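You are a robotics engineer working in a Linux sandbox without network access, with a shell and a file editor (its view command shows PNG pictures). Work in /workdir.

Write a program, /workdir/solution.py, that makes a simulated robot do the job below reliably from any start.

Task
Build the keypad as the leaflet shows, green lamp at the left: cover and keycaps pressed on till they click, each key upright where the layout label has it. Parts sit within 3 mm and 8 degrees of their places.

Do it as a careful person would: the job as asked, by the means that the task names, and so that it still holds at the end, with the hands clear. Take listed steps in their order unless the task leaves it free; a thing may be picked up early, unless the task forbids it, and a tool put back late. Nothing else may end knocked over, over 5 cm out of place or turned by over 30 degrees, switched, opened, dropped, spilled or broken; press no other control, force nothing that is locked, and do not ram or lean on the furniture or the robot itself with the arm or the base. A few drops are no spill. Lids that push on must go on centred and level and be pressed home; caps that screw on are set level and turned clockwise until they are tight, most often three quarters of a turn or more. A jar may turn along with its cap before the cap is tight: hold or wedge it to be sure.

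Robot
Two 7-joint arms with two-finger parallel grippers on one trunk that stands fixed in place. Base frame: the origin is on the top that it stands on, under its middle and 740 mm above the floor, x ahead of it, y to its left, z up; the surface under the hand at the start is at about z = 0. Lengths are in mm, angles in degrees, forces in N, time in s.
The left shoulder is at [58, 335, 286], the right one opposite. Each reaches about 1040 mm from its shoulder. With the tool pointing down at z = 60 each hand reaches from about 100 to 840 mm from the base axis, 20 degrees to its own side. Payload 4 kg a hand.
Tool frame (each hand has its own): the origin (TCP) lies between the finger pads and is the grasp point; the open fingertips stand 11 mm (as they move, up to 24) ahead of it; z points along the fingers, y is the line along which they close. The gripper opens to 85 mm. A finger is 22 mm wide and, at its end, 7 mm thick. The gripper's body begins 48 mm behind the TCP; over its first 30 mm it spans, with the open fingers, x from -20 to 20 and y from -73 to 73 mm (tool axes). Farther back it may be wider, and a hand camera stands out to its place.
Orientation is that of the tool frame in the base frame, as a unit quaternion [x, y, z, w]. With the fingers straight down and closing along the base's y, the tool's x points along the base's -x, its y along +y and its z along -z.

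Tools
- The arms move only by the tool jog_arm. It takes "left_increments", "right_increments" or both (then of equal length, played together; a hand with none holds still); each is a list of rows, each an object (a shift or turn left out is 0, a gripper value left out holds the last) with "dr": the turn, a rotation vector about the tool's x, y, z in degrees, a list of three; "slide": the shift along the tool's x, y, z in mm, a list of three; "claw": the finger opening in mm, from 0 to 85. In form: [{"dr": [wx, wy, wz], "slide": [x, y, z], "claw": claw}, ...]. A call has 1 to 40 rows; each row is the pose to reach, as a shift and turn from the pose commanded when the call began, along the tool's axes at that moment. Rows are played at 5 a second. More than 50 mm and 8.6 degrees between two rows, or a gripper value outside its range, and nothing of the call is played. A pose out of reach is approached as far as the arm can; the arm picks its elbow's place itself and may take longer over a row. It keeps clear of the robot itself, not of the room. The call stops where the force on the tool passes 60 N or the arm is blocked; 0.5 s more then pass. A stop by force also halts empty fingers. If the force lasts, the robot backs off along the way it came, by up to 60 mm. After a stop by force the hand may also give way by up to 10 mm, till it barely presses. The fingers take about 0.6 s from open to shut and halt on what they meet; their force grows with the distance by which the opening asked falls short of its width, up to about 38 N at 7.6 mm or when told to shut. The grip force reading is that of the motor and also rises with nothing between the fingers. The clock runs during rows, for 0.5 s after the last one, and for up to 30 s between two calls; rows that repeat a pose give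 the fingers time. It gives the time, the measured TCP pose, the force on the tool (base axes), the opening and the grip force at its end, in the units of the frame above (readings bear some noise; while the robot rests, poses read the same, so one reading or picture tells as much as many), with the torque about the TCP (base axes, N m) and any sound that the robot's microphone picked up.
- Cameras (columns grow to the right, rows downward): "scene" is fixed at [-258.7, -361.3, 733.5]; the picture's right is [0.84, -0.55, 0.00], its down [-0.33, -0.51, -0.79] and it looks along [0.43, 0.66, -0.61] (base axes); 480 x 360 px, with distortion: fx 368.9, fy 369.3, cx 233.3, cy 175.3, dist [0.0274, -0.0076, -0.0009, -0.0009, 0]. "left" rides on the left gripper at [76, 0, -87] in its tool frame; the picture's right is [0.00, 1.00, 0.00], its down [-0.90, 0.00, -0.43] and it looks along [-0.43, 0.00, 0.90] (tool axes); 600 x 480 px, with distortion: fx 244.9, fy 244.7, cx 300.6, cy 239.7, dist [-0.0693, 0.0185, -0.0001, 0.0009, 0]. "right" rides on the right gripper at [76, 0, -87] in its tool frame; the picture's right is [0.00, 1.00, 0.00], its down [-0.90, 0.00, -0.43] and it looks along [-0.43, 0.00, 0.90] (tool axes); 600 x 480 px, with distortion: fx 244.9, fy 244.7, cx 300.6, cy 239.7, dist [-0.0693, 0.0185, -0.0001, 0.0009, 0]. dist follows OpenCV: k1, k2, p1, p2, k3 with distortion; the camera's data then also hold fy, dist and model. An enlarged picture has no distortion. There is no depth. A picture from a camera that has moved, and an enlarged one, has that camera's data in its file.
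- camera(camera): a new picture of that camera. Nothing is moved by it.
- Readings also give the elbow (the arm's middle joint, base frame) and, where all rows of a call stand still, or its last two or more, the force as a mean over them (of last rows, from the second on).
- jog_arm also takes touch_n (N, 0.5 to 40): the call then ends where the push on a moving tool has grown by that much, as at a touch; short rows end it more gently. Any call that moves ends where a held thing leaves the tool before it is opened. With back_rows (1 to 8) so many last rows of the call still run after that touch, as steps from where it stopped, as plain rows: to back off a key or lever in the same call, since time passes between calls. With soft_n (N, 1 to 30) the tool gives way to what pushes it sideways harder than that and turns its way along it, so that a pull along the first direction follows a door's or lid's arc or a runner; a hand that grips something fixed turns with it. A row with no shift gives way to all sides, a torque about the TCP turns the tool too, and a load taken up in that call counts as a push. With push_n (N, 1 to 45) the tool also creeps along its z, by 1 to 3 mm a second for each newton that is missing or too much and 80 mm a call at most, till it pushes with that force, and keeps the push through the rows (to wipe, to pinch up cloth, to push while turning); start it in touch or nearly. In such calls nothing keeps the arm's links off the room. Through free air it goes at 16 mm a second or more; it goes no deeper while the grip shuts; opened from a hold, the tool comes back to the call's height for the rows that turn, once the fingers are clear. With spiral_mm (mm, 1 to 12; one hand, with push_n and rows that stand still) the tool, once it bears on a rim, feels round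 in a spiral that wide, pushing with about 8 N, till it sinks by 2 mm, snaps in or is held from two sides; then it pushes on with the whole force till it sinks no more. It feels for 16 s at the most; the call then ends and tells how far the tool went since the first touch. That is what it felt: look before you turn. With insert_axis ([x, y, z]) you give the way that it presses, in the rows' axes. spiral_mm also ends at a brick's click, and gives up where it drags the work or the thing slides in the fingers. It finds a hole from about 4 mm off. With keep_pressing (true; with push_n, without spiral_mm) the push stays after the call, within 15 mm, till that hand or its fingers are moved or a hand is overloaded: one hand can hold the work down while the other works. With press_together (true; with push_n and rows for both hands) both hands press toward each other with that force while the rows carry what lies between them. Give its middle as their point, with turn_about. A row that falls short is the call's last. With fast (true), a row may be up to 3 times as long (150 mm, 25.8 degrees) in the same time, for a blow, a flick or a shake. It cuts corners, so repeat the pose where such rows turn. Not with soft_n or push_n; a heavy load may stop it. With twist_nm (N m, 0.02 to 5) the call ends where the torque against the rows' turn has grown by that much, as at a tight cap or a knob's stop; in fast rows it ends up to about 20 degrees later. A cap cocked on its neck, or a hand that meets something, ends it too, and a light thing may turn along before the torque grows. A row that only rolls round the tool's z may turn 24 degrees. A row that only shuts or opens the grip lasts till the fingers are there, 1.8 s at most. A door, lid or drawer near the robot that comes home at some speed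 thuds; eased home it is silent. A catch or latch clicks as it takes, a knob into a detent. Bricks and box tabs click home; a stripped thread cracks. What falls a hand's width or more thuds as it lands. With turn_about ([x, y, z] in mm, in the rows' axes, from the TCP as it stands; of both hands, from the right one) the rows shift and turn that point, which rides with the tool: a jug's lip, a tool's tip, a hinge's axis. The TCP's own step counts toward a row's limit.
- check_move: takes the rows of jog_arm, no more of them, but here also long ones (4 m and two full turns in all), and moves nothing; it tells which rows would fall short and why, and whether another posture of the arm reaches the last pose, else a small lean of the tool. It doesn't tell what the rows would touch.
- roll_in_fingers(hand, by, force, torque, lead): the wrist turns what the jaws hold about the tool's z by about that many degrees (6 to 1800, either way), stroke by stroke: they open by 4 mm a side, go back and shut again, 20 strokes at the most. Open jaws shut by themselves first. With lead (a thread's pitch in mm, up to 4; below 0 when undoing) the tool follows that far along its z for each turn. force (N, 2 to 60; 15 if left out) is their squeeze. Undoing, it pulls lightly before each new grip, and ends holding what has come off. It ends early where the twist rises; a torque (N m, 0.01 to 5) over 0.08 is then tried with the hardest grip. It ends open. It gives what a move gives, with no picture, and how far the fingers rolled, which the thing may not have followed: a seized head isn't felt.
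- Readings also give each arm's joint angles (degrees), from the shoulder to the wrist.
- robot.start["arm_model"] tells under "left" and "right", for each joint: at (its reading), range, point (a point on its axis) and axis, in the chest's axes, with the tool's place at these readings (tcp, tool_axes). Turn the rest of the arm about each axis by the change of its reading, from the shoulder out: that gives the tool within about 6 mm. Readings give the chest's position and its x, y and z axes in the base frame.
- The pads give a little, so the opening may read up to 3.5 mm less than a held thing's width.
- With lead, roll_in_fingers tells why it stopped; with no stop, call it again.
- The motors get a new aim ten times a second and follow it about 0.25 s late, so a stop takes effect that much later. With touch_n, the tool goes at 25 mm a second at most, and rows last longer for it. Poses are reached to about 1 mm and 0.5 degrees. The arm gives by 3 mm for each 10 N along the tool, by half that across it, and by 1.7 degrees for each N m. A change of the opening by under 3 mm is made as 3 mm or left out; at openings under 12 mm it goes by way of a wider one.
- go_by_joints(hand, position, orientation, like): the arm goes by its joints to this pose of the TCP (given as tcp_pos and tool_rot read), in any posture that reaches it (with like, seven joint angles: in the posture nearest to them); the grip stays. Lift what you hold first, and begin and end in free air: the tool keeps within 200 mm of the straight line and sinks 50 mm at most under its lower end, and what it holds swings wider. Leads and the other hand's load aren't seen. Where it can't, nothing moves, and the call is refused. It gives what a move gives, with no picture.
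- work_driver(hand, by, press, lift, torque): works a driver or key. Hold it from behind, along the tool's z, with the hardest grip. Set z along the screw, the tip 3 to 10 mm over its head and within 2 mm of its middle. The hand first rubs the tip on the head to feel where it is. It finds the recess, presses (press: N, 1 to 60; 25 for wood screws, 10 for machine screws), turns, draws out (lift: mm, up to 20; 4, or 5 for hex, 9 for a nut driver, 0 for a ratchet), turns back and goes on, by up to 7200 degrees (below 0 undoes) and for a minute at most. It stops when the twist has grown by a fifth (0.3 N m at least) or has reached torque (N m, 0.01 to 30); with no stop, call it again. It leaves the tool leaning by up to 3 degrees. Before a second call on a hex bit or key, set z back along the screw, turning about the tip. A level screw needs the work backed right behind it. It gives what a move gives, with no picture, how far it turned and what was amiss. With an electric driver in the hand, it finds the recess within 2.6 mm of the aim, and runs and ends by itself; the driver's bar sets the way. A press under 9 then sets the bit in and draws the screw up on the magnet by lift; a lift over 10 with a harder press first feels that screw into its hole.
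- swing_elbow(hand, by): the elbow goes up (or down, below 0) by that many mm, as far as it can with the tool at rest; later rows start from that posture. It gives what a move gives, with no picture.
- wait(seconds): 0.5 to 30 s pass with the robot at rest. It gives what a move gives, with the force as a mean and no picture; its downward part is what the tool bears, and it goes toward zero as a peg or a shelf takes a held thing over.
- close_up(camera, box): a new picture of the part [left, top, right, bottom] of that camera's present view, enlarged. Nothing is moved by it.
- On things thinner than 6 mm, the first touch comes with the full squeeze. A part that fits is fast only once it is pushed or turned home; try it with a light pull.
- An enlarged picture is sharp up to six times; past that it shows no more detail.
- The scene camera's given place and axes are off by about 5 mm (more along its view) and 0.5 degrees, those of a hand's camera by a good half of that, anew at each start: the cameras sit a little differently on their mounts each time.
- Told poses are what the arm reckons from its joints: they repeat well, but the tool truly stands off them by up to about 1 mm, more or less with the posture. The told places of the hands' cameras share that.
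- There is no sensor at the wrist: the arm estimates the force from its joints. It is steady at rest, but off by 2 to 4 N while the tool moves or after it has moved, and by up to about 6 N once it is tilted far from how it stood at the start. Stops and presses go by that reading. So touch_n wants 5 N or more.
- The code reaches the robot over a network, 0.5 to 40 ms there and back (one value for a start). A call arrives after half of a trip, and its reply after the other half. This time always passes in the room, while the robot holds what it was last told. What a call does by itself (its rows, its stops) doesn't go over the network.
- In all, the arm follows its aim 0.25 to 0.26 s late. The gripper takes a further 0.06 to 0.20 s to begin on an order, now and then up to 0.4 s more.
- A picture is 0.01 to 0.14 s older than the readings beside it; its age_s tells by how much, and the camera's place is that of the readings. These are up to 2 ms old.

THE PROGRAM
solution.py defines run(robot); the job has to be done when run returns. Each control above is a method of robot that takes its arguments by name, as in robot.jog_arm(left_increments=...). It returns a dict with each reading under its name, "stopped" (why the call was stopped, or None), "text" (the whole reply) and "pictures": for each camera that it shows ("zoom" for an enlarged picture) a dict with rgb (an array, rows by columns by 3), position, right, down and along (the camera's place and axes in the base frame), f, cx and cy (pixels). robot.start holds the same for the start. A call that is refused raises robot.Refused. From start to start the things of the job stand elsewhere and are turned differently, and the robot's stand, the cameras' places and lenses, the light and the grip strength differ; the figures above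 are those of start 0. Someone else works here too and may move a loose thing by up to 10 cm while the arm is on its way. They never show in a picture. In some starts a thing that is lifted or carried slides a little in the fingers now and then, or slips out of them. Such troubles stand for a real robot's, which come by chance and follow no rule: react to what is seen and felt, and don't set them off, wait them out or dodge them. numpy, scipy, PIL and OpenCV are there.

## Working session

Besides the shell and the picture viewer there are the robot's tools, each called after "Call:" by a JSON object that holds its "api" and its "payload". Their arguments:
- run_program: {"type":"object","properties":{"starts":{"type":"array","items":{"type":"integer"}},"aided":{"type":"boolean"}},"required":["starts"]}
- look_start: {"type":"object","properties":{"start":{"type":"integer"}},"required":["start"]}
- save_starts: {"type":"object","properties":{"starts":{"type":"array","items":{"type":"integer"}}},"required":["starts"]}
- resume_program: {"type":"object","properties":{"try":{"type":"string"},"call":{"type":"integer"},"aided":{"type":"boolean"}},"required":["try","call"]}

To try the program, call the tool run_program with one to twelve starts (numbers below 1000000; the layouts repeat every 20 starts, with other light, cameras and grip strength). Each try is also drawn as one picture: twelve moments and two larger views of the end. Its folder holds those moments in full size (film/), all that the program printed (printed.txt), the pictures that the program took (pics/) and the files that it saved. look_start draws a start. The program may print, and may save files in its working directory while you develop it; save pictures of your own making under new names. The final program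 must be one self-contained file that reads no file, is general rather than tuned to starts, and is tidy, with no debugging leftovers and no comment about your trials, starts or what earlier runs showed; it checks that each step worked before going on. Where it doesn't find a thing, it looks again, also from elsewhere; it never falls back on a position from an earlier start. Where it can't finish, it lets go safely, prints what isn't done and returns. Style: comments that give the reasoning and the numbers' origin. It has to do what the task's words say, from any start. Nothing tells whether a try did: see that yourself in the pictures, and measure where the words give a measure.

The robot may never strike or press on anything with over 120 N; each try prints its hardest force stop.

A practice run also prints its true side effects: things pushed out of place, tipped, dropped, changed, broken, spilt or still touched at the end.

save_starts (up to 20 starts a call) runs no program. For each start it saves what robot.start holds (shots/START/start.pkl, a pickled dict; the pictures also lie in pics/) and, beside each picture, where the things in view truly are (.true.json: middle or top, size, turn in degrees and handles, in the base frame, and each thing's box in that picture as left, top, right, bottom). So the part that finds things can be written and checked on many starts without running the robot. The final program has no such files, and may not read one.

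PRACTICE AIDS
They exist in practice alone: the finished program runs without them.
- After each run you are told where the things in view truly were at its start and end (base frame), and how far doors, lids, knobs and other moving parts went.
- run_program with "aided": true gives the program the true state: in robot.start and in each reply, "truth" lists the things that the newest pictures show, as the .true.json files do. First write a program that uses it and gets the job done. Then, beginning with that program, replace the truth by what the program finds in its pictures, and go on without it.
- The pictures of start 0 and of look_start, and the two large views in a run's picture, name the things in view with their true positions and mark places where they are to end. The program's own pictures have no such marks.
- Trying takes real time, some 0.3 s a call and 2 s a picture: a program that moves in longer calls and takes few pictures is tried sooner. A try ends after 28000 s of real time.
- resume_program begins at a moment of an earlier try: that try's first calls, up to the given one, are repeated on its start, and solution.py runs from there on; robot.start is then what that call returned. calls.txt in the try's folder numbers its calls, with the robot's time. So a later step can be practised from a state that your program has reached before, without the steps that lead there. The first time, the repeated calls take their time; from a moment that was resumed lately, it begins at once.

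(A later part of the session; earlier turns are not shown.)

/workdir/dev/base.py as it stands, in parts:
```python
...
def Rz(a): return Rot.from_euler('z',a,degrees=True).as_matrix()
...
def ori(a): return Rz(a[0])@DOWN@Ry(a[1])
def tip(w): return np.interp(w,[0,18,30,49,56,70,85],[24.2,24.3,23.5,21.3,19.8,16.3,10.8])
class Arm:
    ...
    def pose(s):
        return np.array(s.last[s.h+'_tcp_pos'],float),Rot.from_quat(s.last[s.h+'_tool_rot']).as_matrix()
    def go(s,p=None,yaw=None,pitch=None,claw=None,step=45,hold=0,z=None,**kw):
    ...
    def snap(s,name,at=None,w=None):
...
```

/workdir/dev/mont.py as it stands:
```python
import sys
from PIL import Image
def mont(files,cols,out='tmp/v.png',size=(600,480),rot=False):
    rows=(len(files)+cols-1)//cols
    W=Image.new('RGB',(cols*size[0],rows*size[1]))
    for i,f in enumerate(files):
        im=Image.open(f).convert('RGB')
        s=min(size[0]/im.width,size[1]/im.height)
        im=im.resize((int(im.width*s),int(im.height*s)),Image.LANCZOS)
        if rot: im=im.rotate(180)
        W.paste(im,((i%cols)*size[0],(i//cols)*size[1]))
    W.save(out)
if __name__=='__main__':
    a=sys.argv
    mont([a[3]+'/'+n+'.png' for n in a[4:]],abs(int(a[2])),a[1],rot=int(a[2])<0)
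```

View /workdir/tmp/v.png

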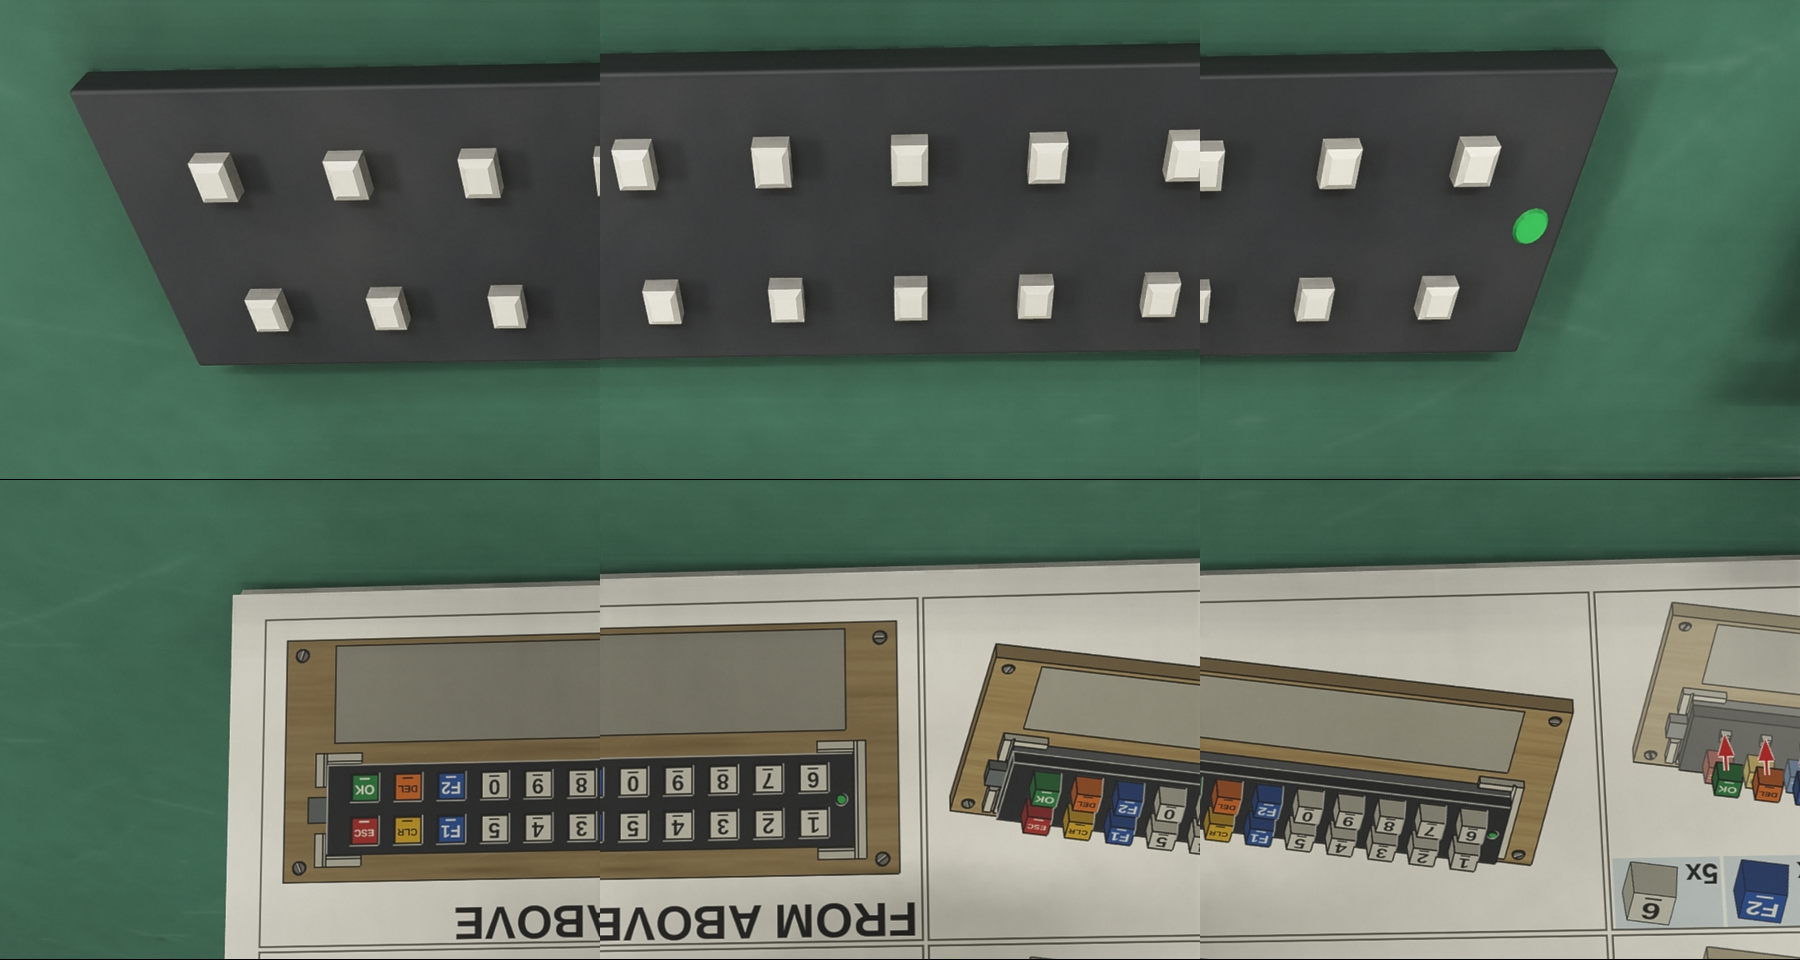

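```bash
cd /workdir && ls runs/002_start0 runs/002_start0/pics runs/004_start0; python3 dev/mont.py tmp/v.png -3 runs/003_start0 a0 a1 a2 a3 a4 a5
```

```text
runs/002_start0:
a0.pkl
a0.png
a1.pkl
a1.png
a2.pkl
a2.png
a3.pkl
a3.png
calls.txt
film
film.png
pics
printed.txt
solution.py

runs/002_start0/pics:
000_left.json
000_left.png
000_right.json
000_right.png
000_scene.json
000_scene.png
003_left.json
003_left.png
004_zoom.json
004_zoom.png
007_left.json
007_left.png
008_zoom.json
008_zoom.png

runs/004_start0:
a0.pkl
a0.png
calls.txt
film
film.png
l0.pkl
l0.png
l1.pkl
l1.png
pics
printed.txt
solution.py
```

View /workdir/tmp/v.png

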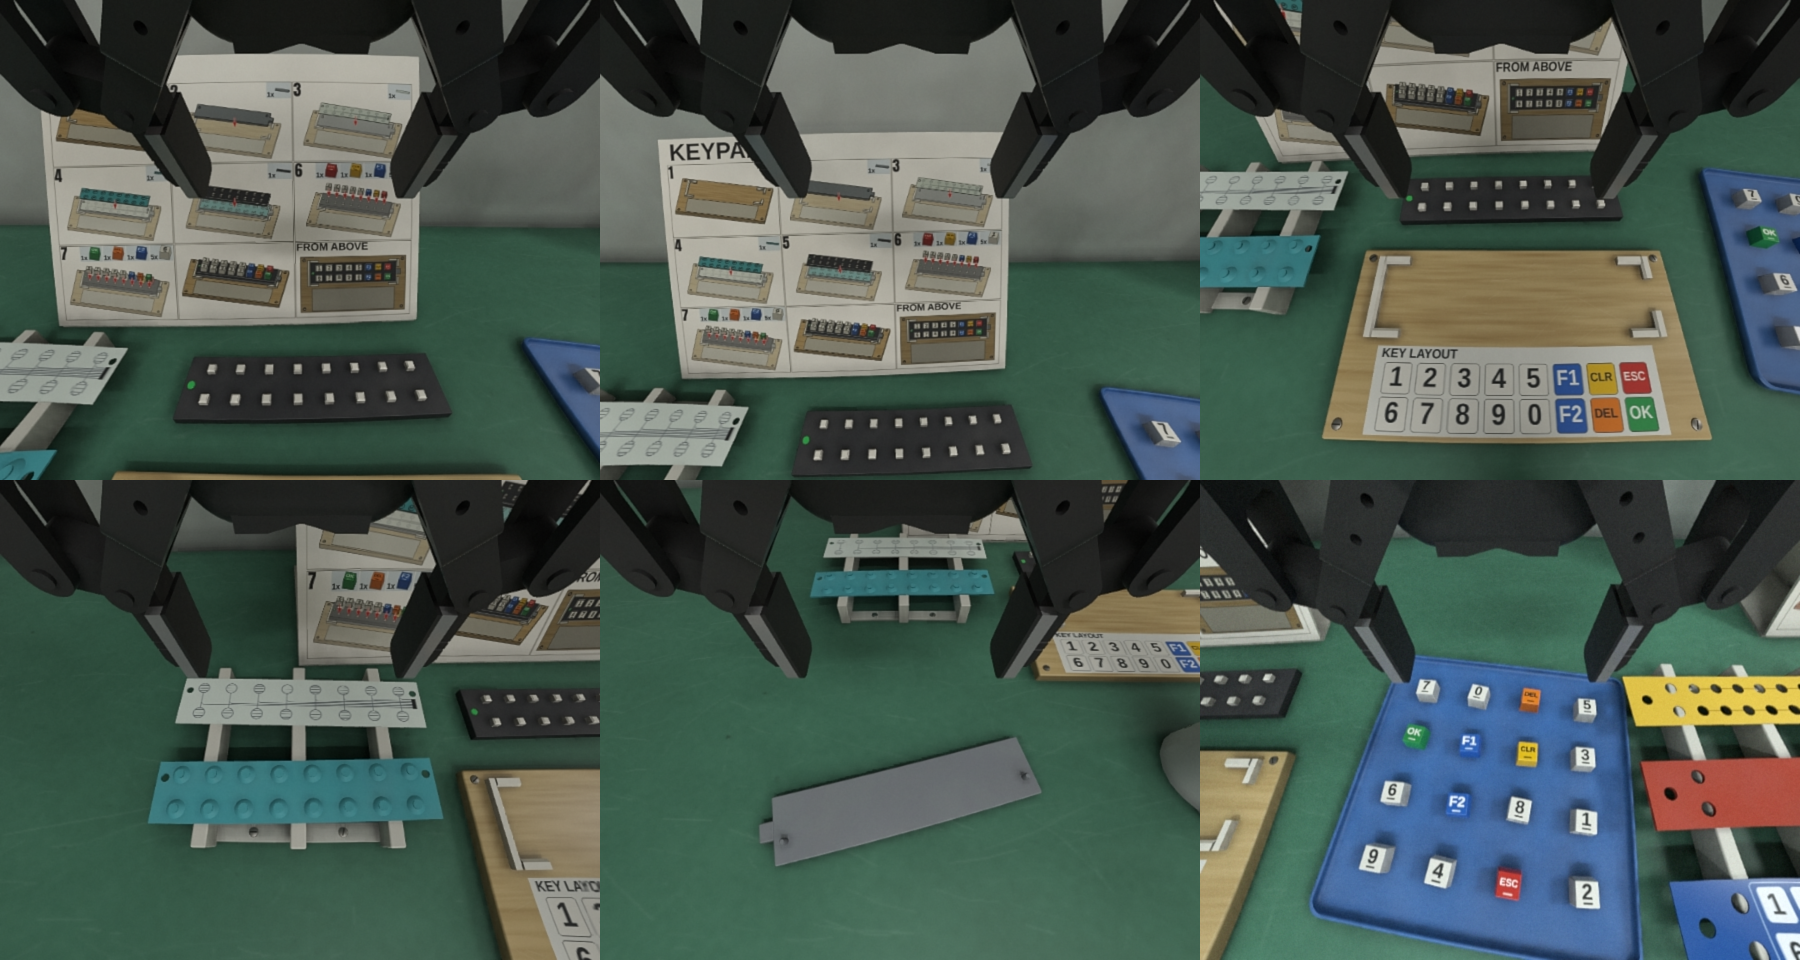

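```bash
cd /workdir && cp dev/base.py solution.py && cat >> solution.py <<'E'
def tr(r,n): return [(t['centre'],t['yaw'],t['tilt'],t['foot_top_z']) for t in r['truth'] if n in t['name']]
def run(robot):
    L=Arm(robot,'left'); L.p=np.array([281.16,337.6,70]); L.a=np.array([-180.,-15]); L.R=ori(L.a)
    L.pr=lambda tag: None
    J=np.array([274.9,337.6,0])
    def st(t):
        r=L.last; print(t,r['left_tcp_pos'],r['left_force'][2],[l for l in r['text'].split('\n') if 'heard' in l])
    def look(n):
        L.go(z=75); L.go([340,337,75],pitch=-45); L.go(z=50)
        for k,y in enumerate((108,0,-108)): r=L.snap(n+str(k),J+[27,y,21],100)
        print(tr(r,'cover')); L.go(z=75); L.go([281,337,75],pitch=-15)
    look('a')
    for y in (0,81,-81):
        L.go(z=70); L.go([276,337.6+y,70]); L.go(z=62,hold=1)
        L.go(z=54,step=0.7,touch_n=6); st('touch %d'%y); z0=L.p[2]
        for d in (3,6,9,12,15,12,9,6,3,0,-3):
            L.go(z=z0-d,step=1.5,hold=1); st(d)
    look('b')
E
```

```text
(no output)
```

Call:
{"api": "resume_program", "payload": {"try": "runs/019_start0", "call": 106, "aided": true}}

```text
start 0: the program ran to its end; ended at 187 s after 61 calls; force stops 0; side effects: none; picture: runs/021_start0/film.png
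truly, at the start (base frame, mm): keypad back plate middle [38.0, 636.0, 7.0], turned 105.0 degrees; keypad circuit sheet middle [382.0, 630.0, 28.0], turned -91.0 degrees; rubber dome sheet middle [300.0, 634.0, 31.0], turned -89.0 degrees; keypad cover middle [384.0, 339.0, 8.0], turned -89.0 degrees; keycap middle [263.0, -65.0, 12.0], turned -99.0 degrees; keycap middle [216.0, -59.0, 12.0], turned -93.0 degrees; keycap middle [314.0, -71.0, 12.0], turned -96.0 degrees; keycap middle [229.0, 44.0, 12.0], turned -101.0 degrees; keycap middle [361.0, -80.0, 12.0], turned -96.0 degrees; keycap middle [326.0, 26.0, 12.0], turned -93.0 degrees; keycap middle [319.0, -23.0, 12.0], turned -95.0 degrees; keycap middle [222.0, -6.0, 12.0], turned -99.0 degrees; keycap middle [285.0, 86.0, 12.0], turned -94.0 degrees; keycap middle [383.0, 71.0, 12.0], turned -95.0 degrees; keycap middle [272.0, -15.0, 12.0], turned -102.0 degrees; keycap middle [237.0, 92.0, 12.0], turned -98.0 degrees
truly, at the end (base frame, mm): keypad back plate middle [275.0, 331.0, 19.0], turned -90.0 degrees; keypad cover middle [275.0, 337.0, 28.0], turned -90.0 degrees; keycap middle [263.0, -65.0, 12.0], turned -99.0 degrees; keycap middle [216.0, -59.0, 12.0], turned -93.0 degrees; keycap middle [314.0, -71.0, 12.0], turned -96.0 degrees; keycap middle [229.0, 44.0, 12.0], turned -101.0 degrees; keycap middle [361.0, -80.0, 12.0], turned -96.0 degrees; keycap middle [326.0, 26.0, 12.0], turned -93.0 degrees; keycap middle [319.0, -23.0, 12.0], turned -95.0 degrees; keycap middle [222.0, -6.0, 12.0], turned -99.0 degrees; keycap middle [285.0, 86.0, 12.0], turned -94.0 degrees; keycap middle [383.0, 71.0, 12.0], turned -95.0 degrees; keycap middle [272.0, -15.0, 12.0], turned -102.0 degrees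; keycap middle [237.0, 92.0, 12.0], turned -98.0 degrees; keycap middle [376.0, 21.0, 12.0], turned -105.0 degrees; keycap middle [276.0, 33.0, 12.0], turned -93.0 degrees
[([275.0, 337.0, 29.0], -90.0, 0, [21.0, 37.0])]
touch 0 [276.2, 336.7, 57.1] 3.6 []
3 [276.4, 336.6, 56.7] 11.1 []
6 [276.4, 336.8, 55.5] 17.2 ['heard: snap']
9 [276.4, 336.8, 55.4] 24.9 []
12 [276.5, 336.8, 55.3] 34.5 []
15 [276.6, 336.8, 55.2] 43.7 []
12 [276.7, 336.9, 55.3] 34.6 []
9 [276.8, 336.9, 55.3] 28.4 []
6 [276.8, 336.9, 55.5] 19.3 []
3 [276.8, 336.9, 55.7] 10.2 []
0 [276.7, 337.1, 57.2] 1.6 []
-3 [275.9, 337.6, 59.7] 2.1 []
touch 81 [276.6, 419.7, 55.9] 4.0 []
3 [276.7, 419.6, 55.5] 11.9 []
6 [276.5, 419.7, 55.4] 21.3 []
9 [276.7, 419.7, 55.3] 26.9 []
12 [276.7, 419.7, 55.2] 36.2 []
15 [276.7, 419.7, 55.1] 44.5 []
12 [276.7, 419.7, 55.2] 35.3 []
9 [276.6, 419.7, 55.2] 29.1 []
6 [276.6, 419.8, 55.4] 20.4 []
3 [276.5, 419.8, 55.6] 11.7 []
0 [275.9, 420.1, 56.0] 1.5 []
-3 [276.0, 419.6, 58.4] -0.5 []
touch -81 [275.1, 256.6, 56.1] 3.2 []
3 [275.1, 256.6, 55.7] 11.1 []
6 [275.2, 256.6, 55.3] 21.0 []
9 [275.2, 256.5, 55.2] 27.2 []
12 [275.3, 256.5, 55.1] 36.4 []
15 [275.3, 256.4, 55.0] 45.9 []
12 [275.4, 256.4, 55.1] 36.9 []
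9 [275.5, 256.4, 55.1] 30.7 []
6 [275.6, 256.4, 55.3] 21.6 []
3 [275.6, 256.4, 55.5] 12.1 []
0 [275.8, 256.6, 56.0] 3.3 []
-3 [275.3, 256.5, 58.5] 0.0 []
[([275.0, 337.0, 28.0], -90.0, 0, [20.0, 36.0])]
```

```bash
cd /workdir && python3 dev/mont.py tmp/v.png -3 runs/021_start0 a0 a1 a2 b0 b1 b2; tail -3 runs/021_start0/calls.txt
```

```text
165 184.9 s close_up
166 185.7 s jog_arm
167 187.0 s jog_arm
```

View /workdir/tmp/v.png

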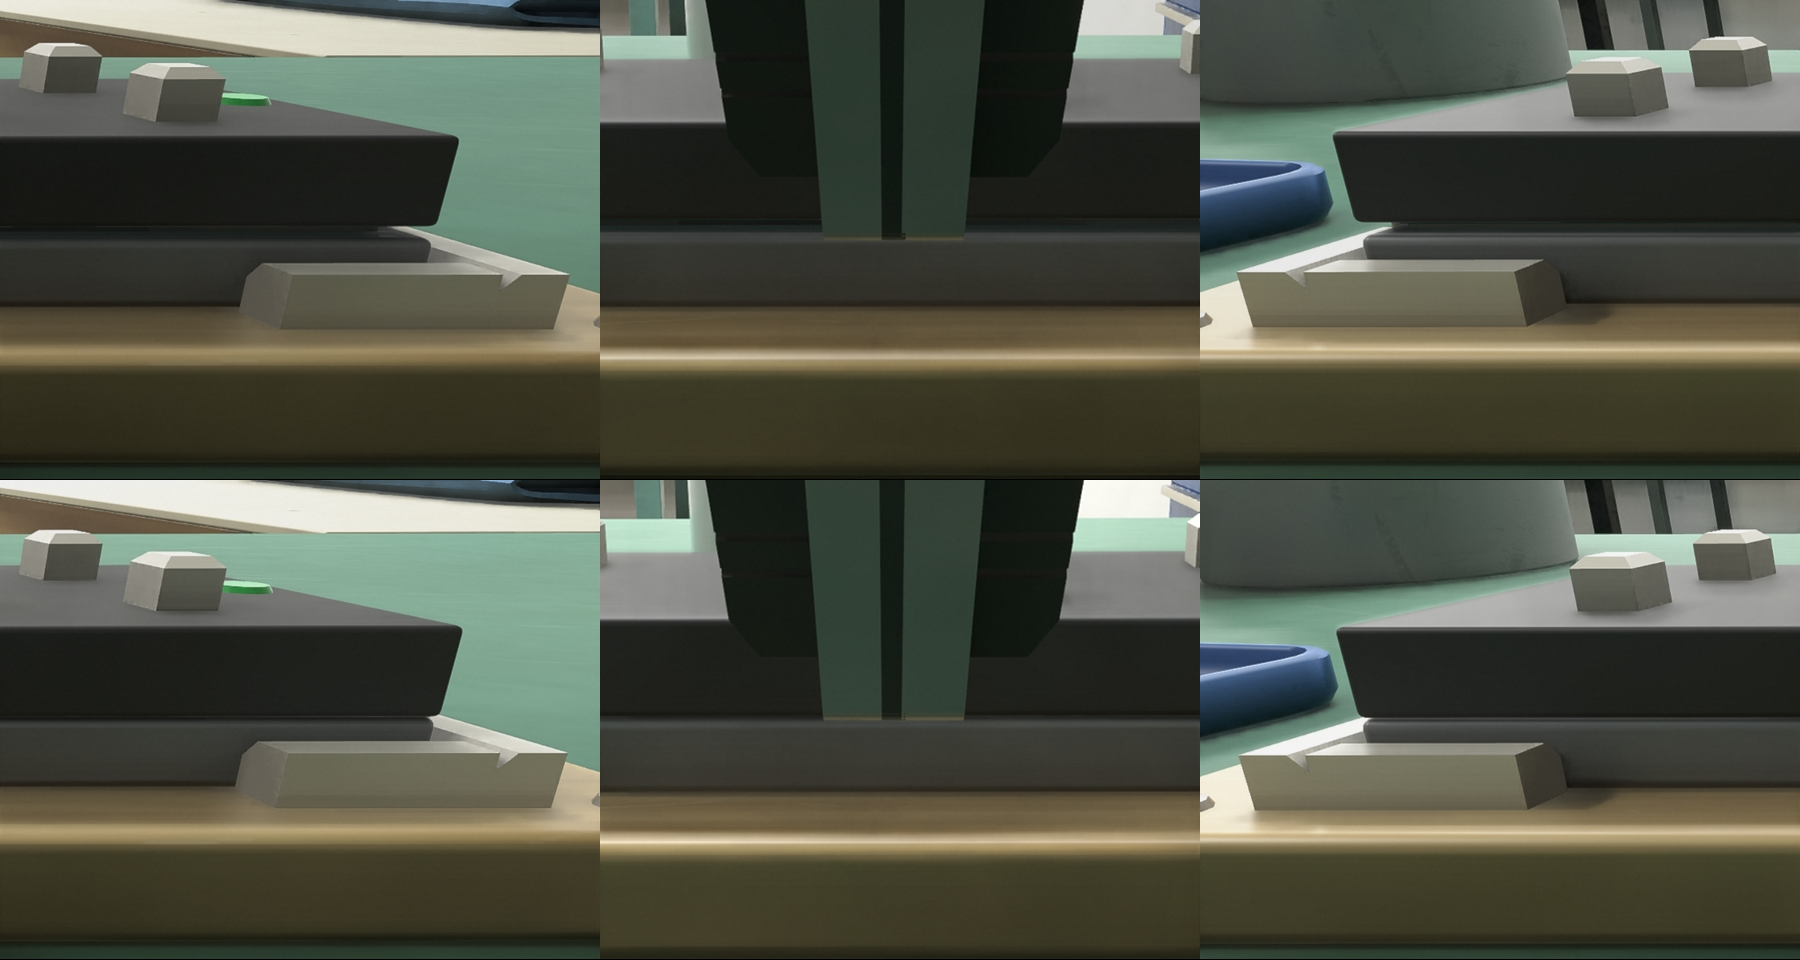

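```bash
cd /workdir && cp dev/base.py solution.py && cat >> solution.py <<'E'
def run(robot):
    L=Arm(robot,'left'); L.p=np.array([281,337,75.]); L.a=np.array([-180.,-15]); L.R=ori(L.a)
    L.pr=lambda tag: None
    J=np.array([274.9,337.3,0])
    def st(t):
        r=L.last; print(t,r['left_tcp_pos'],r['left_force'],r['left_width'],r['left_grasp_force'],r.get('heard'),(r['stopped'] or '')[:20])
    def tr(r,p): print('   truth',[(t['centre'],t['yaw'],t['tilt'],t['foot_top_z']) for t in r['truth'] if t['name']=='keycap' and np.hypot(*(np.array(t['centre'])-p)[:2])<12])
    def settle(p):
        for i in range(3):
            e=np.array(p)-L.pose()[0]
            if np.abs(e[:2]).max()<0.3: break
            L.go(L.p+[e[0],e[1],0],hold=1)
    def key(n,c,a,col,row,err,mode):
        pitch=-12; t=np.radians(pitch); drop=tip(17)*np.cos(t)+11*abs(np.sin(t))
        off=ori([a-90,pitch])@[0,0,tip(17)-4]; off[2]=0
        g=np.array([*c,0])-off
        L.go(z=90); L.go(g+[0,0,90],a-90,pitch,claw=32); L.go(g+[0,0,drop+8],hold=1,step=20); settle(g)
        L.go(claw=0,hold=3); st('grip'); L.go(z=90)
        s=J+Rz(-90)@[(col-3.5)*27,13.5-27*row,0]
        t=s+Rz(-90-a)@(g-[*c,0])+[*err,0]
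        L.go(t+[0,0,90],-180); L.go(z=drop+4+40,hold=1); settle(t); tr(L.snap(n+'a',s+[0,0,40],150),s)
        L.go(z=drop+4+28,step=0.7,touch_n=5); st('touch'); tr(L.snap(n+'b',s+[0,0,40],150),s); z0=L.p[2]
        if mode=='hold':
            for d in (2,4,6,8,10,12):
                L.go(z=z0-d,step=1,hold=1); st(d)
                if L.last.get('heard'): break
            L.go(z=L.pose()[0][2],step=2,hold=1); st('back')
        L.go(claw=23,hold=2); st('open'); L.go(z=L.p[2]+20,step=5); st('up'); tr(L.snap(n+'c',s+[0,0,40],150),s)
        if mode=='tip':
            L.go(claw=0,hold=2); L.go(s+[-4,0,78],hold=1); L.go(z=68,step=0.7,touch_n=5); st('touch'); z0=L.p[2]
            for d in (2,4,6,8,10,12):
                L.go(z=z0-d,step=1,hold=1); st(d)
                if L.last.get('heard'): break
            L.go(z=85,step=3); st('up'); tr(L.snap(n+'d',s+[0,0,40],150),s)
    key('k0',(285,86),-94,0,0,(0,0),'hold')
    key('k1',(237,92),-98,1,0,(0,0),'tip')
    key('k2',(326,26),-93,2,0,(1.5,1.5),'hold')
    L.go(z=100)
E
```

```text
(no output)
```

Call:
{"api": "resume_program", "payload": {"try": "runs/021_start0", "call": 167, "aided": true}}

```text
start 0: the program ran to its end; ended at 273 s after 73 calls; force stops 0; side effects: none; picture: runs/022_start0/film.png
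truly, at the start (base frame, mm): keypad back plate middle [38.0, 636.0, 7.0], turned 105.0 degrees; keypad circuit sheet middle [382.0, 630.0, 28.0], turned -91.0 degrees; rubber dome sheet middle [300.0, 634.0, 31.0], turned -89.0 degrees; keypad cover middle [384.0, 339.0, 8.0], turned -89.0 degrees; keycap middle [263.0, -65.0, 12.0], turned -99.0 degrees; keycap middle [216.0, -59.0, 12.0], turned -93.0 degrees; keycap middle [314.0, -71.0, 12.0], turned -96.0 degrees; keycap middle [229.0, 44.0, 12.0], turned -101.0 degrees; keycap middle [361.0, -80.0, 12.0], turned -96.0 degrees; keycap middle [326.0, 26.0, 12.0], turned -93.0 degrees; keycap middle [319.0, -23.0, 12.0], turned -95.0 degrees; keycap middle [222.0, -6.0, 12.0], turned -99.0 degrees; keycap middle [285.0, 86.0, 12.0], turned -94.0 degrees; keycap middle [383.0, 71.0, 12.0], turned -95.0 degrees; keycap middle [272.0, -15.0, 12.0], turned -102.0 degrees; keycap middle [237.0, 92.0, 12.0], turned -98.0 degrees
truly, at the end (base frame, mm): keypad back plate middle [275.0, 332.0, 19.0], turned -90.0 degrees; keypad cover middle [275.0, 338.0, 28.0], turned -90.0 degrees; keycap middle [263.0, -65.0, 12.0], turned -99.0 degrees; keycap middle [216.0, -59.0, 12.0], turned -93.0 degrees; keycap middle [314.0, -71.0, 12.0], turned -96.0 degrees; keycap middle [229.0, 44.0, 12.0], turned -101.0 degrees; keycap middle [361.0, -80.0, 12.0], turned -96.0 degrees; keycap middle [288.0, 378.0, 38.0], turned -92.0 degrees; keycap middle [319.0, -23.0, 12.0], turned -95.0 degrees; keycap middle [222.0, -6.0, 12.0], turned -99.0 degrees; keycap middle [288.0, 433.0, 38.0], turned -91.0 degrees; keycap middle [383.0, 71.0, 12.0], turned -95.0 degrees; keycap middle [272.0, -15.0, 12.0], turned -102.0 degrees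; keycap middle [288.0, 406.0, 38.0], turned -93.0 degrees; keycap middle [376.0, 21.0, 12.0], turned -105.0 degrees; keycap middle [276.0, 33.0, 12.0], turned -93.0 degrees
grip [289.5, 85.3, 34.1] [-2.1, -0.7, 2.4] 17.3 37.9 None 
   truth [([288.0, 432.0, 47.0], -90.0, 0, [39.0, 54.0])]
touch [293.3, 431.7, 63.9] [-1.0, -1.0, 2.6] 17.3 37.5 None stopped in row 12 (l
   truth [([288.0, 432.0, 41.0], -90.0, 0, [34.0, 49.0])]
2 [292.7, 431.5, 62.0] [1.6, -0.3, 2.6] 17.3 37.3 None 
4 [292.7, 431.6, 61.3] [0.3, -0.5, 8.4] 17.3 37.4 None 
6 [292.8, 431.6, 61.2] [0.2, -0.7, 11.1] 17.3 37.6 None 
8 [293.0, 431.4, 60.1] [0.1, -1.6, 13.9] 17.3 37.4 snap 
back [292.9, 431.4, 60.4] [1.3, -1.4, 2.6] 17.3 37.6 None 
open [292.4, 431.8, 60.3] [-1.2, -0.6, 2.2] 22.9 0.0 None 
up [292.5, 431.7, 80.2] [-0.5, -0.2, 0.5] 22.9 0.1 None 
   truth [([288.0, 432.0, 38.0], -90.0, 0, [30.0, 45.0])]
grip [241.0, 92.0, 34.4] [-0.8, -0.7, 2.6] 17.3 37.9 None 
   truth [([288.0, 405.0, 47.0], -89.0, 0, [39.0, 54.0])]
touch [293.0, 404.7, 64.3] [-0.3, -0.3, 3.2] 17.3 37.9 None stopped in row 13 (l
   truth [([289.0, 405.0, 41.0], -89.0, 0, [34.0, 49.0])]
open [293.0, 404.7, 64.3] [-0.4, -0.2, 2.2] 22.9 0.1 None 
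up [293.2, 405.0, 84.0] [-0.4, -1.0, 0.9] 22.9 0.0 None 
   truth [([288.0, 406.0, 39.0], -93.0, 0, [31.0, 46.0])]
touch [284.9, 404.7, 72.0] [-2.1, -0.5, 3.2] 0.0 27.9 None stopped in row 13 (l
2 [284.9, 404.8, 71.6] [-1.6, -1.5, 8.4] 0.0 28.1 None 
4 [285.7, 404.8, 70.9] [-1.3, -2.1, 13.2] 0.0 27.7 None 
6 [285.3, 404.7, 70.2] [-2.5, -2.3, 16.2] 0.0 27.5 snap 
up [284.8, 404.9, 84.6] [-1.7, -0.7, 1.3] 0.0 30.4 None 
   truth [([288.0, 405.0, 38.0], -93.0, 0, [30.0, 45.0])]
grip [330.9, 25.5, 34.5] [-1.0, -0.4, 3.7] 16.7 38.1 None 
   truth [([288.0, 380.0, 47.0], -90.0, 1, [39.0, 54.0])]
touch [294.0, 379.5, 64.9] [0.1, -2.2, 2.8] 16.7 37.5 None stopped in row 11 (l
   truth [([288.0, 380.0, 42.0], -90.0, 1, [35.0, 50.0])]
2 [293.9, 379.1, 64.3] [-0.3, -3.2, 6.4] 16.7 37.8 None 
4 [294.0, 379.1, 64.2] [-0.9, -4.8, 11.3] 16.7 37.7 None 
6 [294.1, 379.0, 64.0] [-1.5, -5.0, 17.5] 16.7 37.8 None 
8 [294.3, 378.8, 63.9] [-2.1, -5.1, 23.6] 16.7 38.0 None 
10 [294.4, 378.7, 63.8] [-2.7, -5.1, 29.4] 16.7 37.3 None 
12 [294.9, 378.7, 63.7] [-3.4, -5.0, 35.5] 16.7 37.7 None 
back [294.6, 379.4, 64.3] [-0.4, -2.9, 2.9] 16.7 37.3 None 
open [294.5, 379.5, 64.1] [0.7, -2.3, 4.5] 22.9 0.1 None 
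up [294.0, 380.3, 83.8] [-1.6, -0.4, -0.1] 22.9 0.1 None 
   truth [([288.0, 378.0, 38.0], -92.0, 0, [30.0, 45.0])]
```

```bash
cd /workdir && python3 dev/mont.py tmp/v.png 4 runs/022_start0 k0a k0b k0c k1c k1d k2a k2b k2c; tail -3 runs/022_start0/calls.txt
```

```text
238 272.7 s jog_arm
239 272.7 s close_up
240 273.5 s jog_arm
```

View /workdir/tmp/v.png

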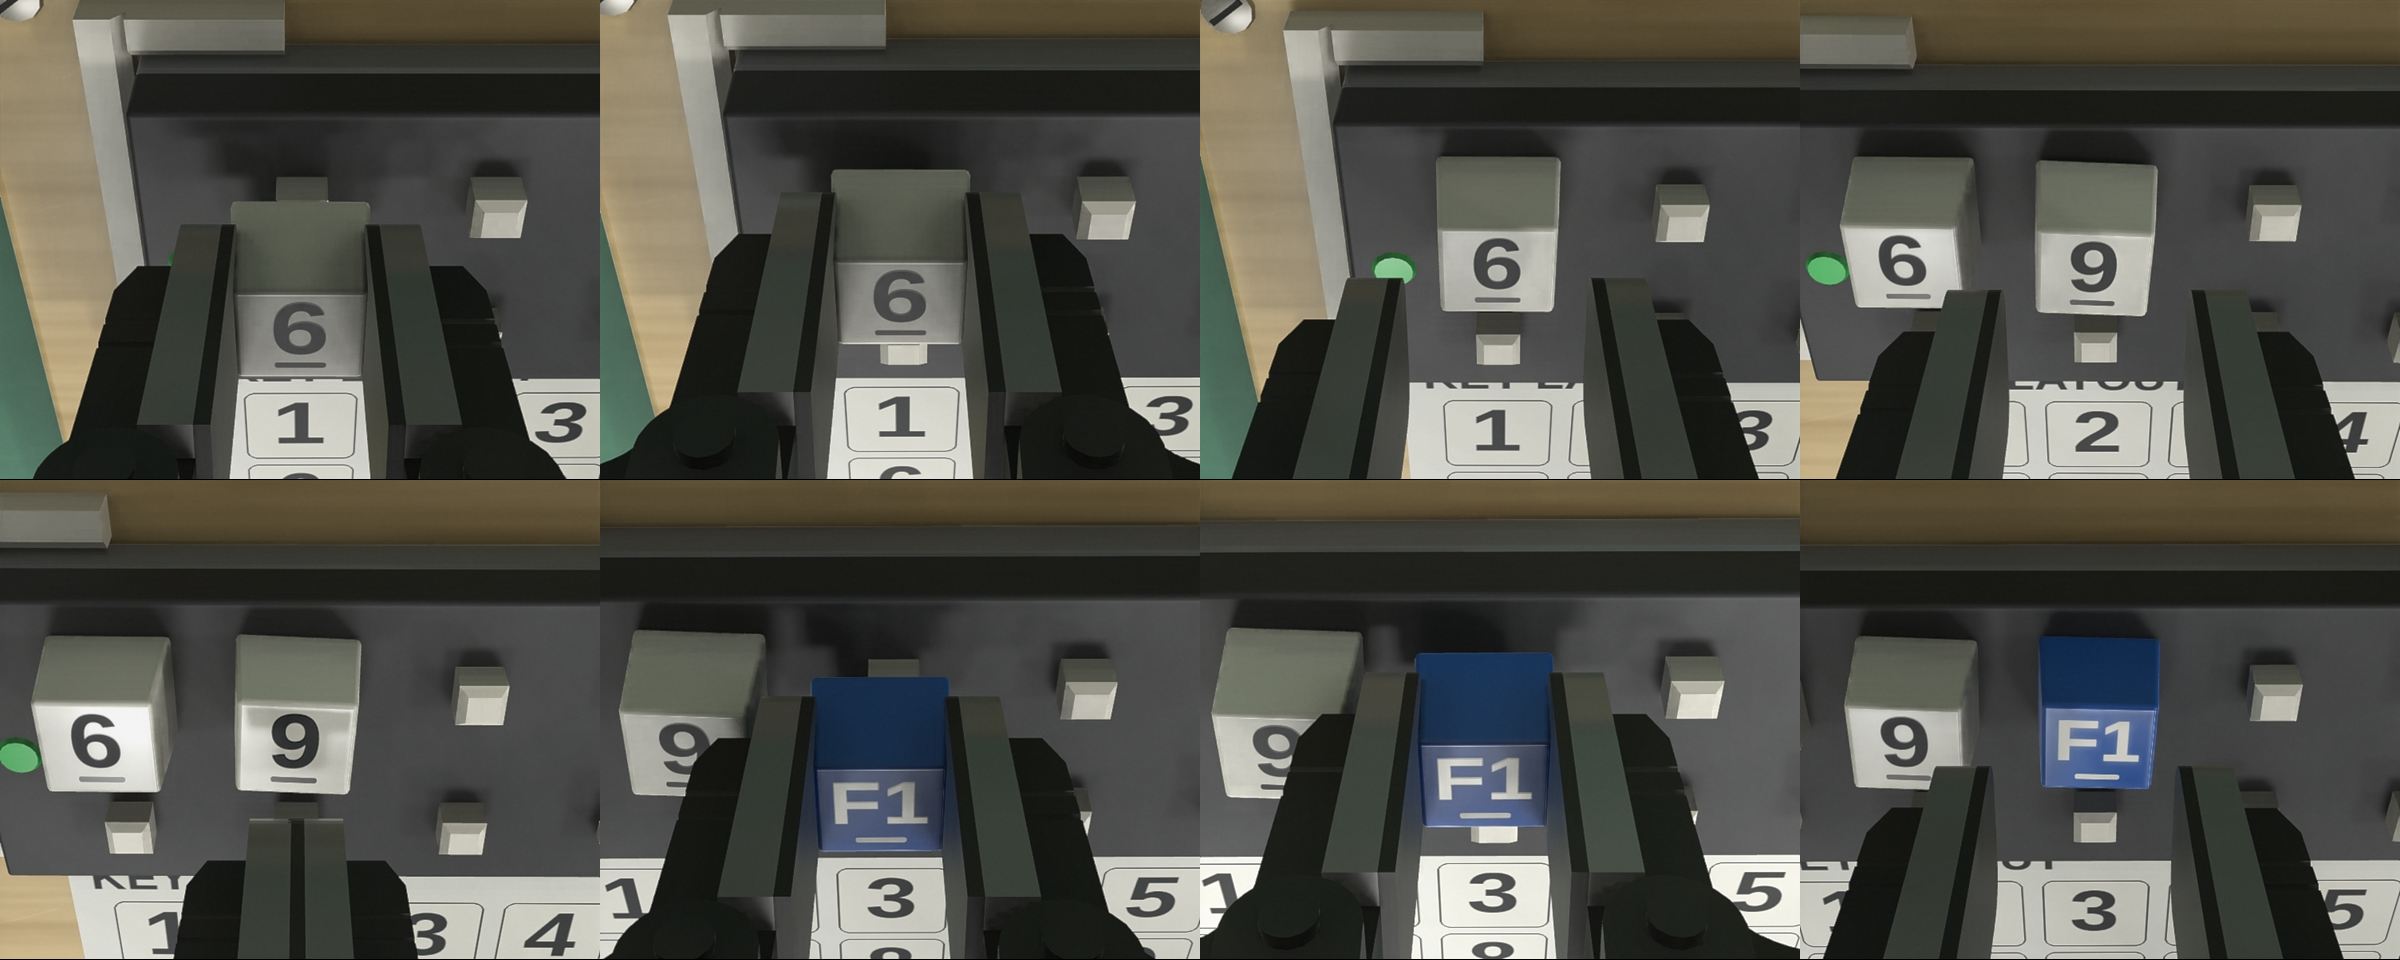

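```bash
cd /workdir && tail -2 runs/020_start0/calls.txt; cp dev/base.py solution.py && cat >> solution.py <<'E'
def run(robot):
    L=Arm(robot,'left'); L.p=L.pose()[0]; L.a=np.array([-180.,-12]); L.R=ori(L.a)
    L.pr=lambda tag: None
    def st(t):
        r=L.last; print(t,r['left_tcp_pos'],r['left_force'],r['left_width'],r.get('heard'),(r['stopped'] or '')[:20],r['time'])
    for y in (378,405):
        L.go([282.5,y,85],claw=0,hold=2); L.go(z=75,hold=1); L.go(z=68,step=0.7,touch_n=5); st('touch')
        L.go(z=55,step=1.5,touch_n=25); st('25')
        L.go(z=L.p[2]-3,step=1.5,hold=1); st('more')
        L.go(z=85,step=3); st('up')
    print(L.last['left_joint angles'],L.last['left_elbow'])
    L.go([330,400,150],-270,0); print(L.last['left_joint angles'],L.last['left_elbow'])
    r=robot.swing_elbow(hand='left',by=300); L.last=r; print(r['left_joint angles'],r['left_elbow'],r['left_tcp_pos'],r['time'],[k for k in r if k not in robot.start], r['text'][-300:])
    L.go([330,400,140]); print(L.last['left_joint angles'],L.last['left_elbow'],L.last['left_tcp_pos'])
E
```

```text
120 138.8 s jog_arm
121 138.8 s camera
```

Call:
{"api": "resume_program", "payload": {"try": "runs/022_start0", "call": 240, "aided": true}}

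```text
start 0: the program ran to its end; ended at 298 s after 15 calls; force stops 0; side effects: none; picture: runs/023_start0/film.png
truly, at the start (base frame, mm): keypad back plate middle [38.0, 636.0, 7.0], turned 105.0 degrees; keypad circuit sheet middle [382.0, 630.0, 28.0], turned -91.0 degrees; rubber dome sheet middle [300.0, 634.0, 31.0], turned -89.0 degrees; keypad cover middle [384.0, 339.0, 8.0], turned -89.0 degrees; keycap middle [263.0, -65.0, 12.0], turned -99.0 degrees; keycap middle [216.0, -59.0, 12.0], turned -93.0 degrees; keycap middle [314.0, -71.0, 12.0], turned -96.0 degrees; keycap middle [229.0, 44.0, 12.0], turned -101.0 degrees; keycap middle [361.0, -80.0, 12.0], turned -96.0 degrees; keycap middle [326.0, 26.0, 12.0], turned -93.0 degrees; keycap middle [319.0, -23.0, 12.0], turned -95.0 degrees; keycap middle [222.0, -6.0, 12.0], turned -99.0 degrees; keycap middle [285.0, 86.0, 12.0], turned -94.0 degrees; keycap middle [383.0, 71.0, 12.0], turned -95.0 degrees; keycap middle [272.0, -15.0, 12.0], turned -102.0 degrees; keycap middle [237.0, 92.0, 12.0], turned -98.0 degrees
truly, at the end (base frame, mm): keypad back plate middle [275.0, 331.0, 19.0], turned -90.0 degrees; keypad cover middle [275.0, 337.0, 28.0], turned -90.0 degrees; keycap middle [263.0, -65.0, 12.0], turned -99.0 degrees; keycap middle [216.0, -59.0, 12.0], turned -93.0 degrees; keycap middle [314.0, -71.0, 12.0], turned -96.0 degrees; keycap middle [229.0, 44.0, 12.0], turned -101.0 degrees; keycap middle [361.0, -80.0, 12.0], turned -96.0 degrees; keycap middle [288.0, 378.0, 38.0], turned -92.0 degrees; keycap middle [319.0, -23.0, 12.0], turned -95.0 degrees; keycap middle [222.0, -6.0, 12.0], turned -99.0 degrees; keycap middle [288.0, 432.0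, 38.0], turned -91.0 degrees; keycap middle [383.0, 71.0, 12.0], turned -95.0 degrees; keycap middle [272.0, -15.0, 12.0], turned -102.0 degrees; keycap middle [288.0, 405.0, 38.0], turned -93.0 degrees; keycap middle [376.0, 21.0, 12.0], turned -105.0 degrees; keycap middle [276.0, 33.0, 12.0], turned -93.0 degrees
touch [282.4, 378.5, 70.7] [-1.2, -0.4, 2.6] 0.0 None stopped in row 10 (l 278.0
25 [282.9, 378.7, 70.6] [-1.6, 0.1, 4.7] 0.0 None stopped in row 8 (le 280.0
more [282.8, 378.6, 70.4] [-1.9, 1.2, 11.3] 0.0 None  281.1
up [282.9, 378.7, 84.0] [-0.5, -1.5, -0.5] 0.0 None  282.8
touch [282.5, 405.0, 70.8] [0.1, -0.3, 5.3] 0.0 None stopped in row 7 (le 286.7
25 [282.9, 405.0, 70.7] [-1.9, 0.2, 4.1] 0.0 None stopped in row 8 (le 288.8
more [282.8, 405.0, 70.5] [-1.1, 1.0, 10.4] 0.0 None  289.9
up [281.8, 404.8, 84.2] [-0.7, -2.2, -1.0] 0.0 None  291.6
[-61.8, 45.5, -70.0, 131.0, 50.4, 57.9, -43.9] [190.8, 595.0, 585.2]
[-69.9, 57.1, -100.9, 128.2, 57.6, 77.7, 32.2] [167.9, 662.8, 520.0]
[-51.8, 15.2, -44.0, 128.7, 16.1, 41.3, 86.5] [119.9, 418.0, 692.8] [328.9, 399.3, 149.1] 297.5 ['left hand out of reach, approached as far as the arm can'] ght_force: [1.6, -0.8, 0.1]
right_moment: [0.12, 0.23, -0.01]
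right_width: 85.1
right_grasp_force: 0.0
right_joint angles: [-13.6, 8.8, 66.1, 97.6, -8.3, 78.9, 81.2]
right_elbow: [126.2, -355.0, 701.0]
chest position: [0.1, -0.0, 285.7]
chest axes: [[1.0, 0.0, 0.0], [0.0, 1.0, 0.0], [0.0, 0.0, 1.0]]
[-50.4, 16.6, -43.0, 129.5, 18.0, 39.5, 84.6] [129.0, 424.0, 689.9] [329.2, 399.8, 139.9]
```

```bash
cd /workdir && cp dev/base.py solution.py && cat >> solution.py <<'E'
def run(robot):
    print('heard',robot.start.get('heard'))
    L=Arm(robot,'left'); L.p=L.pose()[0]; L.a=np.array([-180.,-12]); L.R=ori(L.a)
    L.pr=lambda tag: None
    def st(t):
        r=L.last; print(t,r['left_tcp_pos'],r['left_force'],r['left_width'],r.get('heard'),(r['stopped'] or '')[:20],r['time'])
    def tr(r): print('   ',[(t['name'][-5:],t['centre'],t['tilt']) for t in r['truth'] if t['centre'][2]>15])
    L.go([292.5,378,85],claw=24,hold=2); L.go(z=64,step=3,hold=1); L.go(claw=0,hold=3); st('grip')
    for z in (66,68,72): L.go(z=z,step=1,hold=1); st(z); tr(L.snap('p%d'%z))
    L.go(z=55,step=0.7,touch_n=5); st('touch'); z0=L.p[2]
    for d in (2,4,6,8): L.go(z=z0-d,step=1,hold=1); st(d)
    L.go(z=z0); L.go(claw=24,hold=2); L.go(z=90); st('up'); tr(L.snap('e'))
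E
```

```text
(no output)
```

Call:
{"api": "resume_program", "payload": {"try": "runs/022_start0", "call": 240, "aided": true}}

```text
start 0: the program ran to its end; ended at 292 s after 18 calls; force stops 0; side effects: none; picture: runs/024_start0/film.png
truly, at the start (base frame, mm): keypad back plate middle [38.0, 636.0, 7.0], turned 105.0 degrees; keypad circuit sheet middle [382.0, 630.0, 28.0], turned -91.0 degrees; rubber dome sheet middle [300.0, 634.0, 31.0], turned -89.0 degrees; keypad cover middle [384.0, 339.0, 8.0], turned -89.0 degrees; keycap middle [263.0, -65.0, 12.0], turned -99.0 degrees; keycap middle [216.0, -59.0, 12.0], turned -93.0 degrees; keycap middle [314.0, -71.0, 12.0], turned -96.0 degrees; keycap middle [229.0, 44.0, 12.0], turned -101.0 degrees; keycap middle [361.0, -80.0, 12.0], turned -96.0 degrees; keycap middle [326.0, 26.0, 12.0], turned -93.0 degrees; keycap middle [319.0, -23.0, 12.0], turned -95.0 degrees; keycap middle [222.0, -6.0, 12.0], turned -99.0 degrees; keycap middle [285.0, 86.0, 12.0], turned -94.0 degrees; keycap middle [383.0, 71.0, 12.0], turned -95.0 degrees; keycap middle [272.0, -15.0, 12.0], turned -102.0 degrees; keycap middle [237.0, 92.0, 12.0], turned -98.0 degrees
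truly, at the end (base frame, mm): keypad back plate middle [275.0, 332.0, 19.0], turned -90.0 degrees; keypad cover middle [275.0, 338.0, 28.0], turned -90.0 degrees; keycap middle [263.0, -65.0, 12.0], turned -99.0 degrees; keycap middle [216.0, -59.0, 12.0], turned -93.0 degrees; keycap middle [314.0, -71.0, 12.0], turned -96.0 degrees; keycap middle [229.0, 44.0, 12.0], turned -101.0 degrees; keycap middle [361.0, -80.0, 12.0], turned -96.0 degrees; keycap middle [289.0, 379.0, 38.0], turned -90.0 degrees; keycap middle [319.0, -23.0, 12.0], turned -95.0 degrees; keycap middle [222.0, -6.0, 12.0], turned -99.0 degrees; keycap middle [289.0, 433.0, 38.0], turned -91.0 degrees; keycap middle [383.0, 71.0, 12.0], turned -95.0 degrees; keycap middle [272.0, -15.0, 12.0], turned -102.0 degrees; keycap middle [289.0, 406.0, 38.0], turned -93.0 degrees; keycap middle [376.0, 21.0, 12.0], turned -105.0 degrees; keycap middle [276.0, 33.0, 12.0], turned -93.0 degrees
heard None
grip [292.1, 378.2, 64.7] [-1.7, 0.0, 3.2] 16.4 None  278.6
66 [292.4, 378.5, 65.9] [-1.3, -0.5, 0.7] 16.4 None  279.7
    [('plate', [275.0, 332.0, 19.0], 0), ('cover', [275.0, 338.0, 28.0], 0), ('eycap', [289.0, 379.0, 39.0], 0), ('eycap', [288.0, 433.0, 38.0], 0), ('eycap', [288.0, 406.0, 38.0], 0)]
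68 [292.5, 378.5, 67.9] [-0.2, -0.2, 0.6] 16.4 None  280.8
    [('plate', [275.0, 332.0, 19.0], 0), ('cover', [275.0, 338.0, 28.0], 0), ('eycap', [289.0, 379.0, 41.0], 0), ('eycap', [289.0, 433.0, 38.0], 0), ('eycap', [288.0, 406.0, 38.0], 0)]
72 [292.5, 378.6, 72.3] [-1.7, 1.1, -0.1] 16.4 None  282.3
    [('plate', [275.0, 332.0, 19.0], 0), ('cover', [275.0, 338.0, 28.0], 0), ('eycap', [289.0, 379.0, 45.0], 0), ('eycap', [289.0, 433.0, 38.0], 0), ('eycap', [288.0, 406.0, 38.0], 0)]
touch [292.6, 378.4, 67.9] [-2.1, -1.4, 1.9] 16.4 None stopped in row 8 (le 284.5
2 [292.7, 378.6, 65.8] [-1.8, 0.6, 2.8] 16.4 None  285.6
4 [292.6, 378.8, 64.5] [-1.8, -0.4, 3.8] 16.4 None  286.7
6 [292.7, 378.8, 64.4] [-2.3, -0.2, 8.9] 16.4 None  287.8
8 [292.8, 378.8, 64.4] [-3.0, -0.2, 15.3] 16.4 None  288.9
up [292.2, 378.6, 90.8] [-1.5, -1.5, -0.1] 23.9 None  291.6
    [('plate', [275.0, 332.0, 19.0], 0), ('cover', [275.0, 338.0, 28.0], 0), ('eycap', [289.0, 379.0, 38.0], 0), ('eycap', [289.0, 433.0, 38.0], 0), ('eycap', [289.0, 406.0, 38.0], 0)]
```

```bash
cd /workdir && cp dev/base.py solution.py && cat >> solution.py <<'E'
def run(robot):
    L=Arm(robot,'left'); L.p=L.pose()[0]; L.a=np.array([-180.,-15]); L.R=ori(L.a)
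    L.pr=lambda tag: None
    def st(t):
        r=L.last; print(t,r['left_tcp_pos'],r['left_force'],r.get('heard'),(r['stopped'] or '')[:10])
    def tr(r): print('   ',[(t['name'][-5:],t['centre'],t['tilt']) for t in r['truth'] if t['centre'][2]>15])
    for x,y,fast in ((272.4,337.5,1),(272.4,337.5,0),(276.2,337.5,1),(272.4,418.5,0),(272.4,256.5,0)):
        L.go(z=70); L.go([x,y,70]); L.go(z=61,hold=1); L.go(z=54,step=0.7,touch_n=6); st('touch'); z0=L.p[2]
        for d in ((7,12,-5) if fast else (7,12,6,0,-5)):
            L.go(z=z0-d,step=30 if fast and d<0 else 1.5,hold=1); st(d)
    L.go(z=80); tr(L.snap('e'))
E
```

```text
(no output)
```

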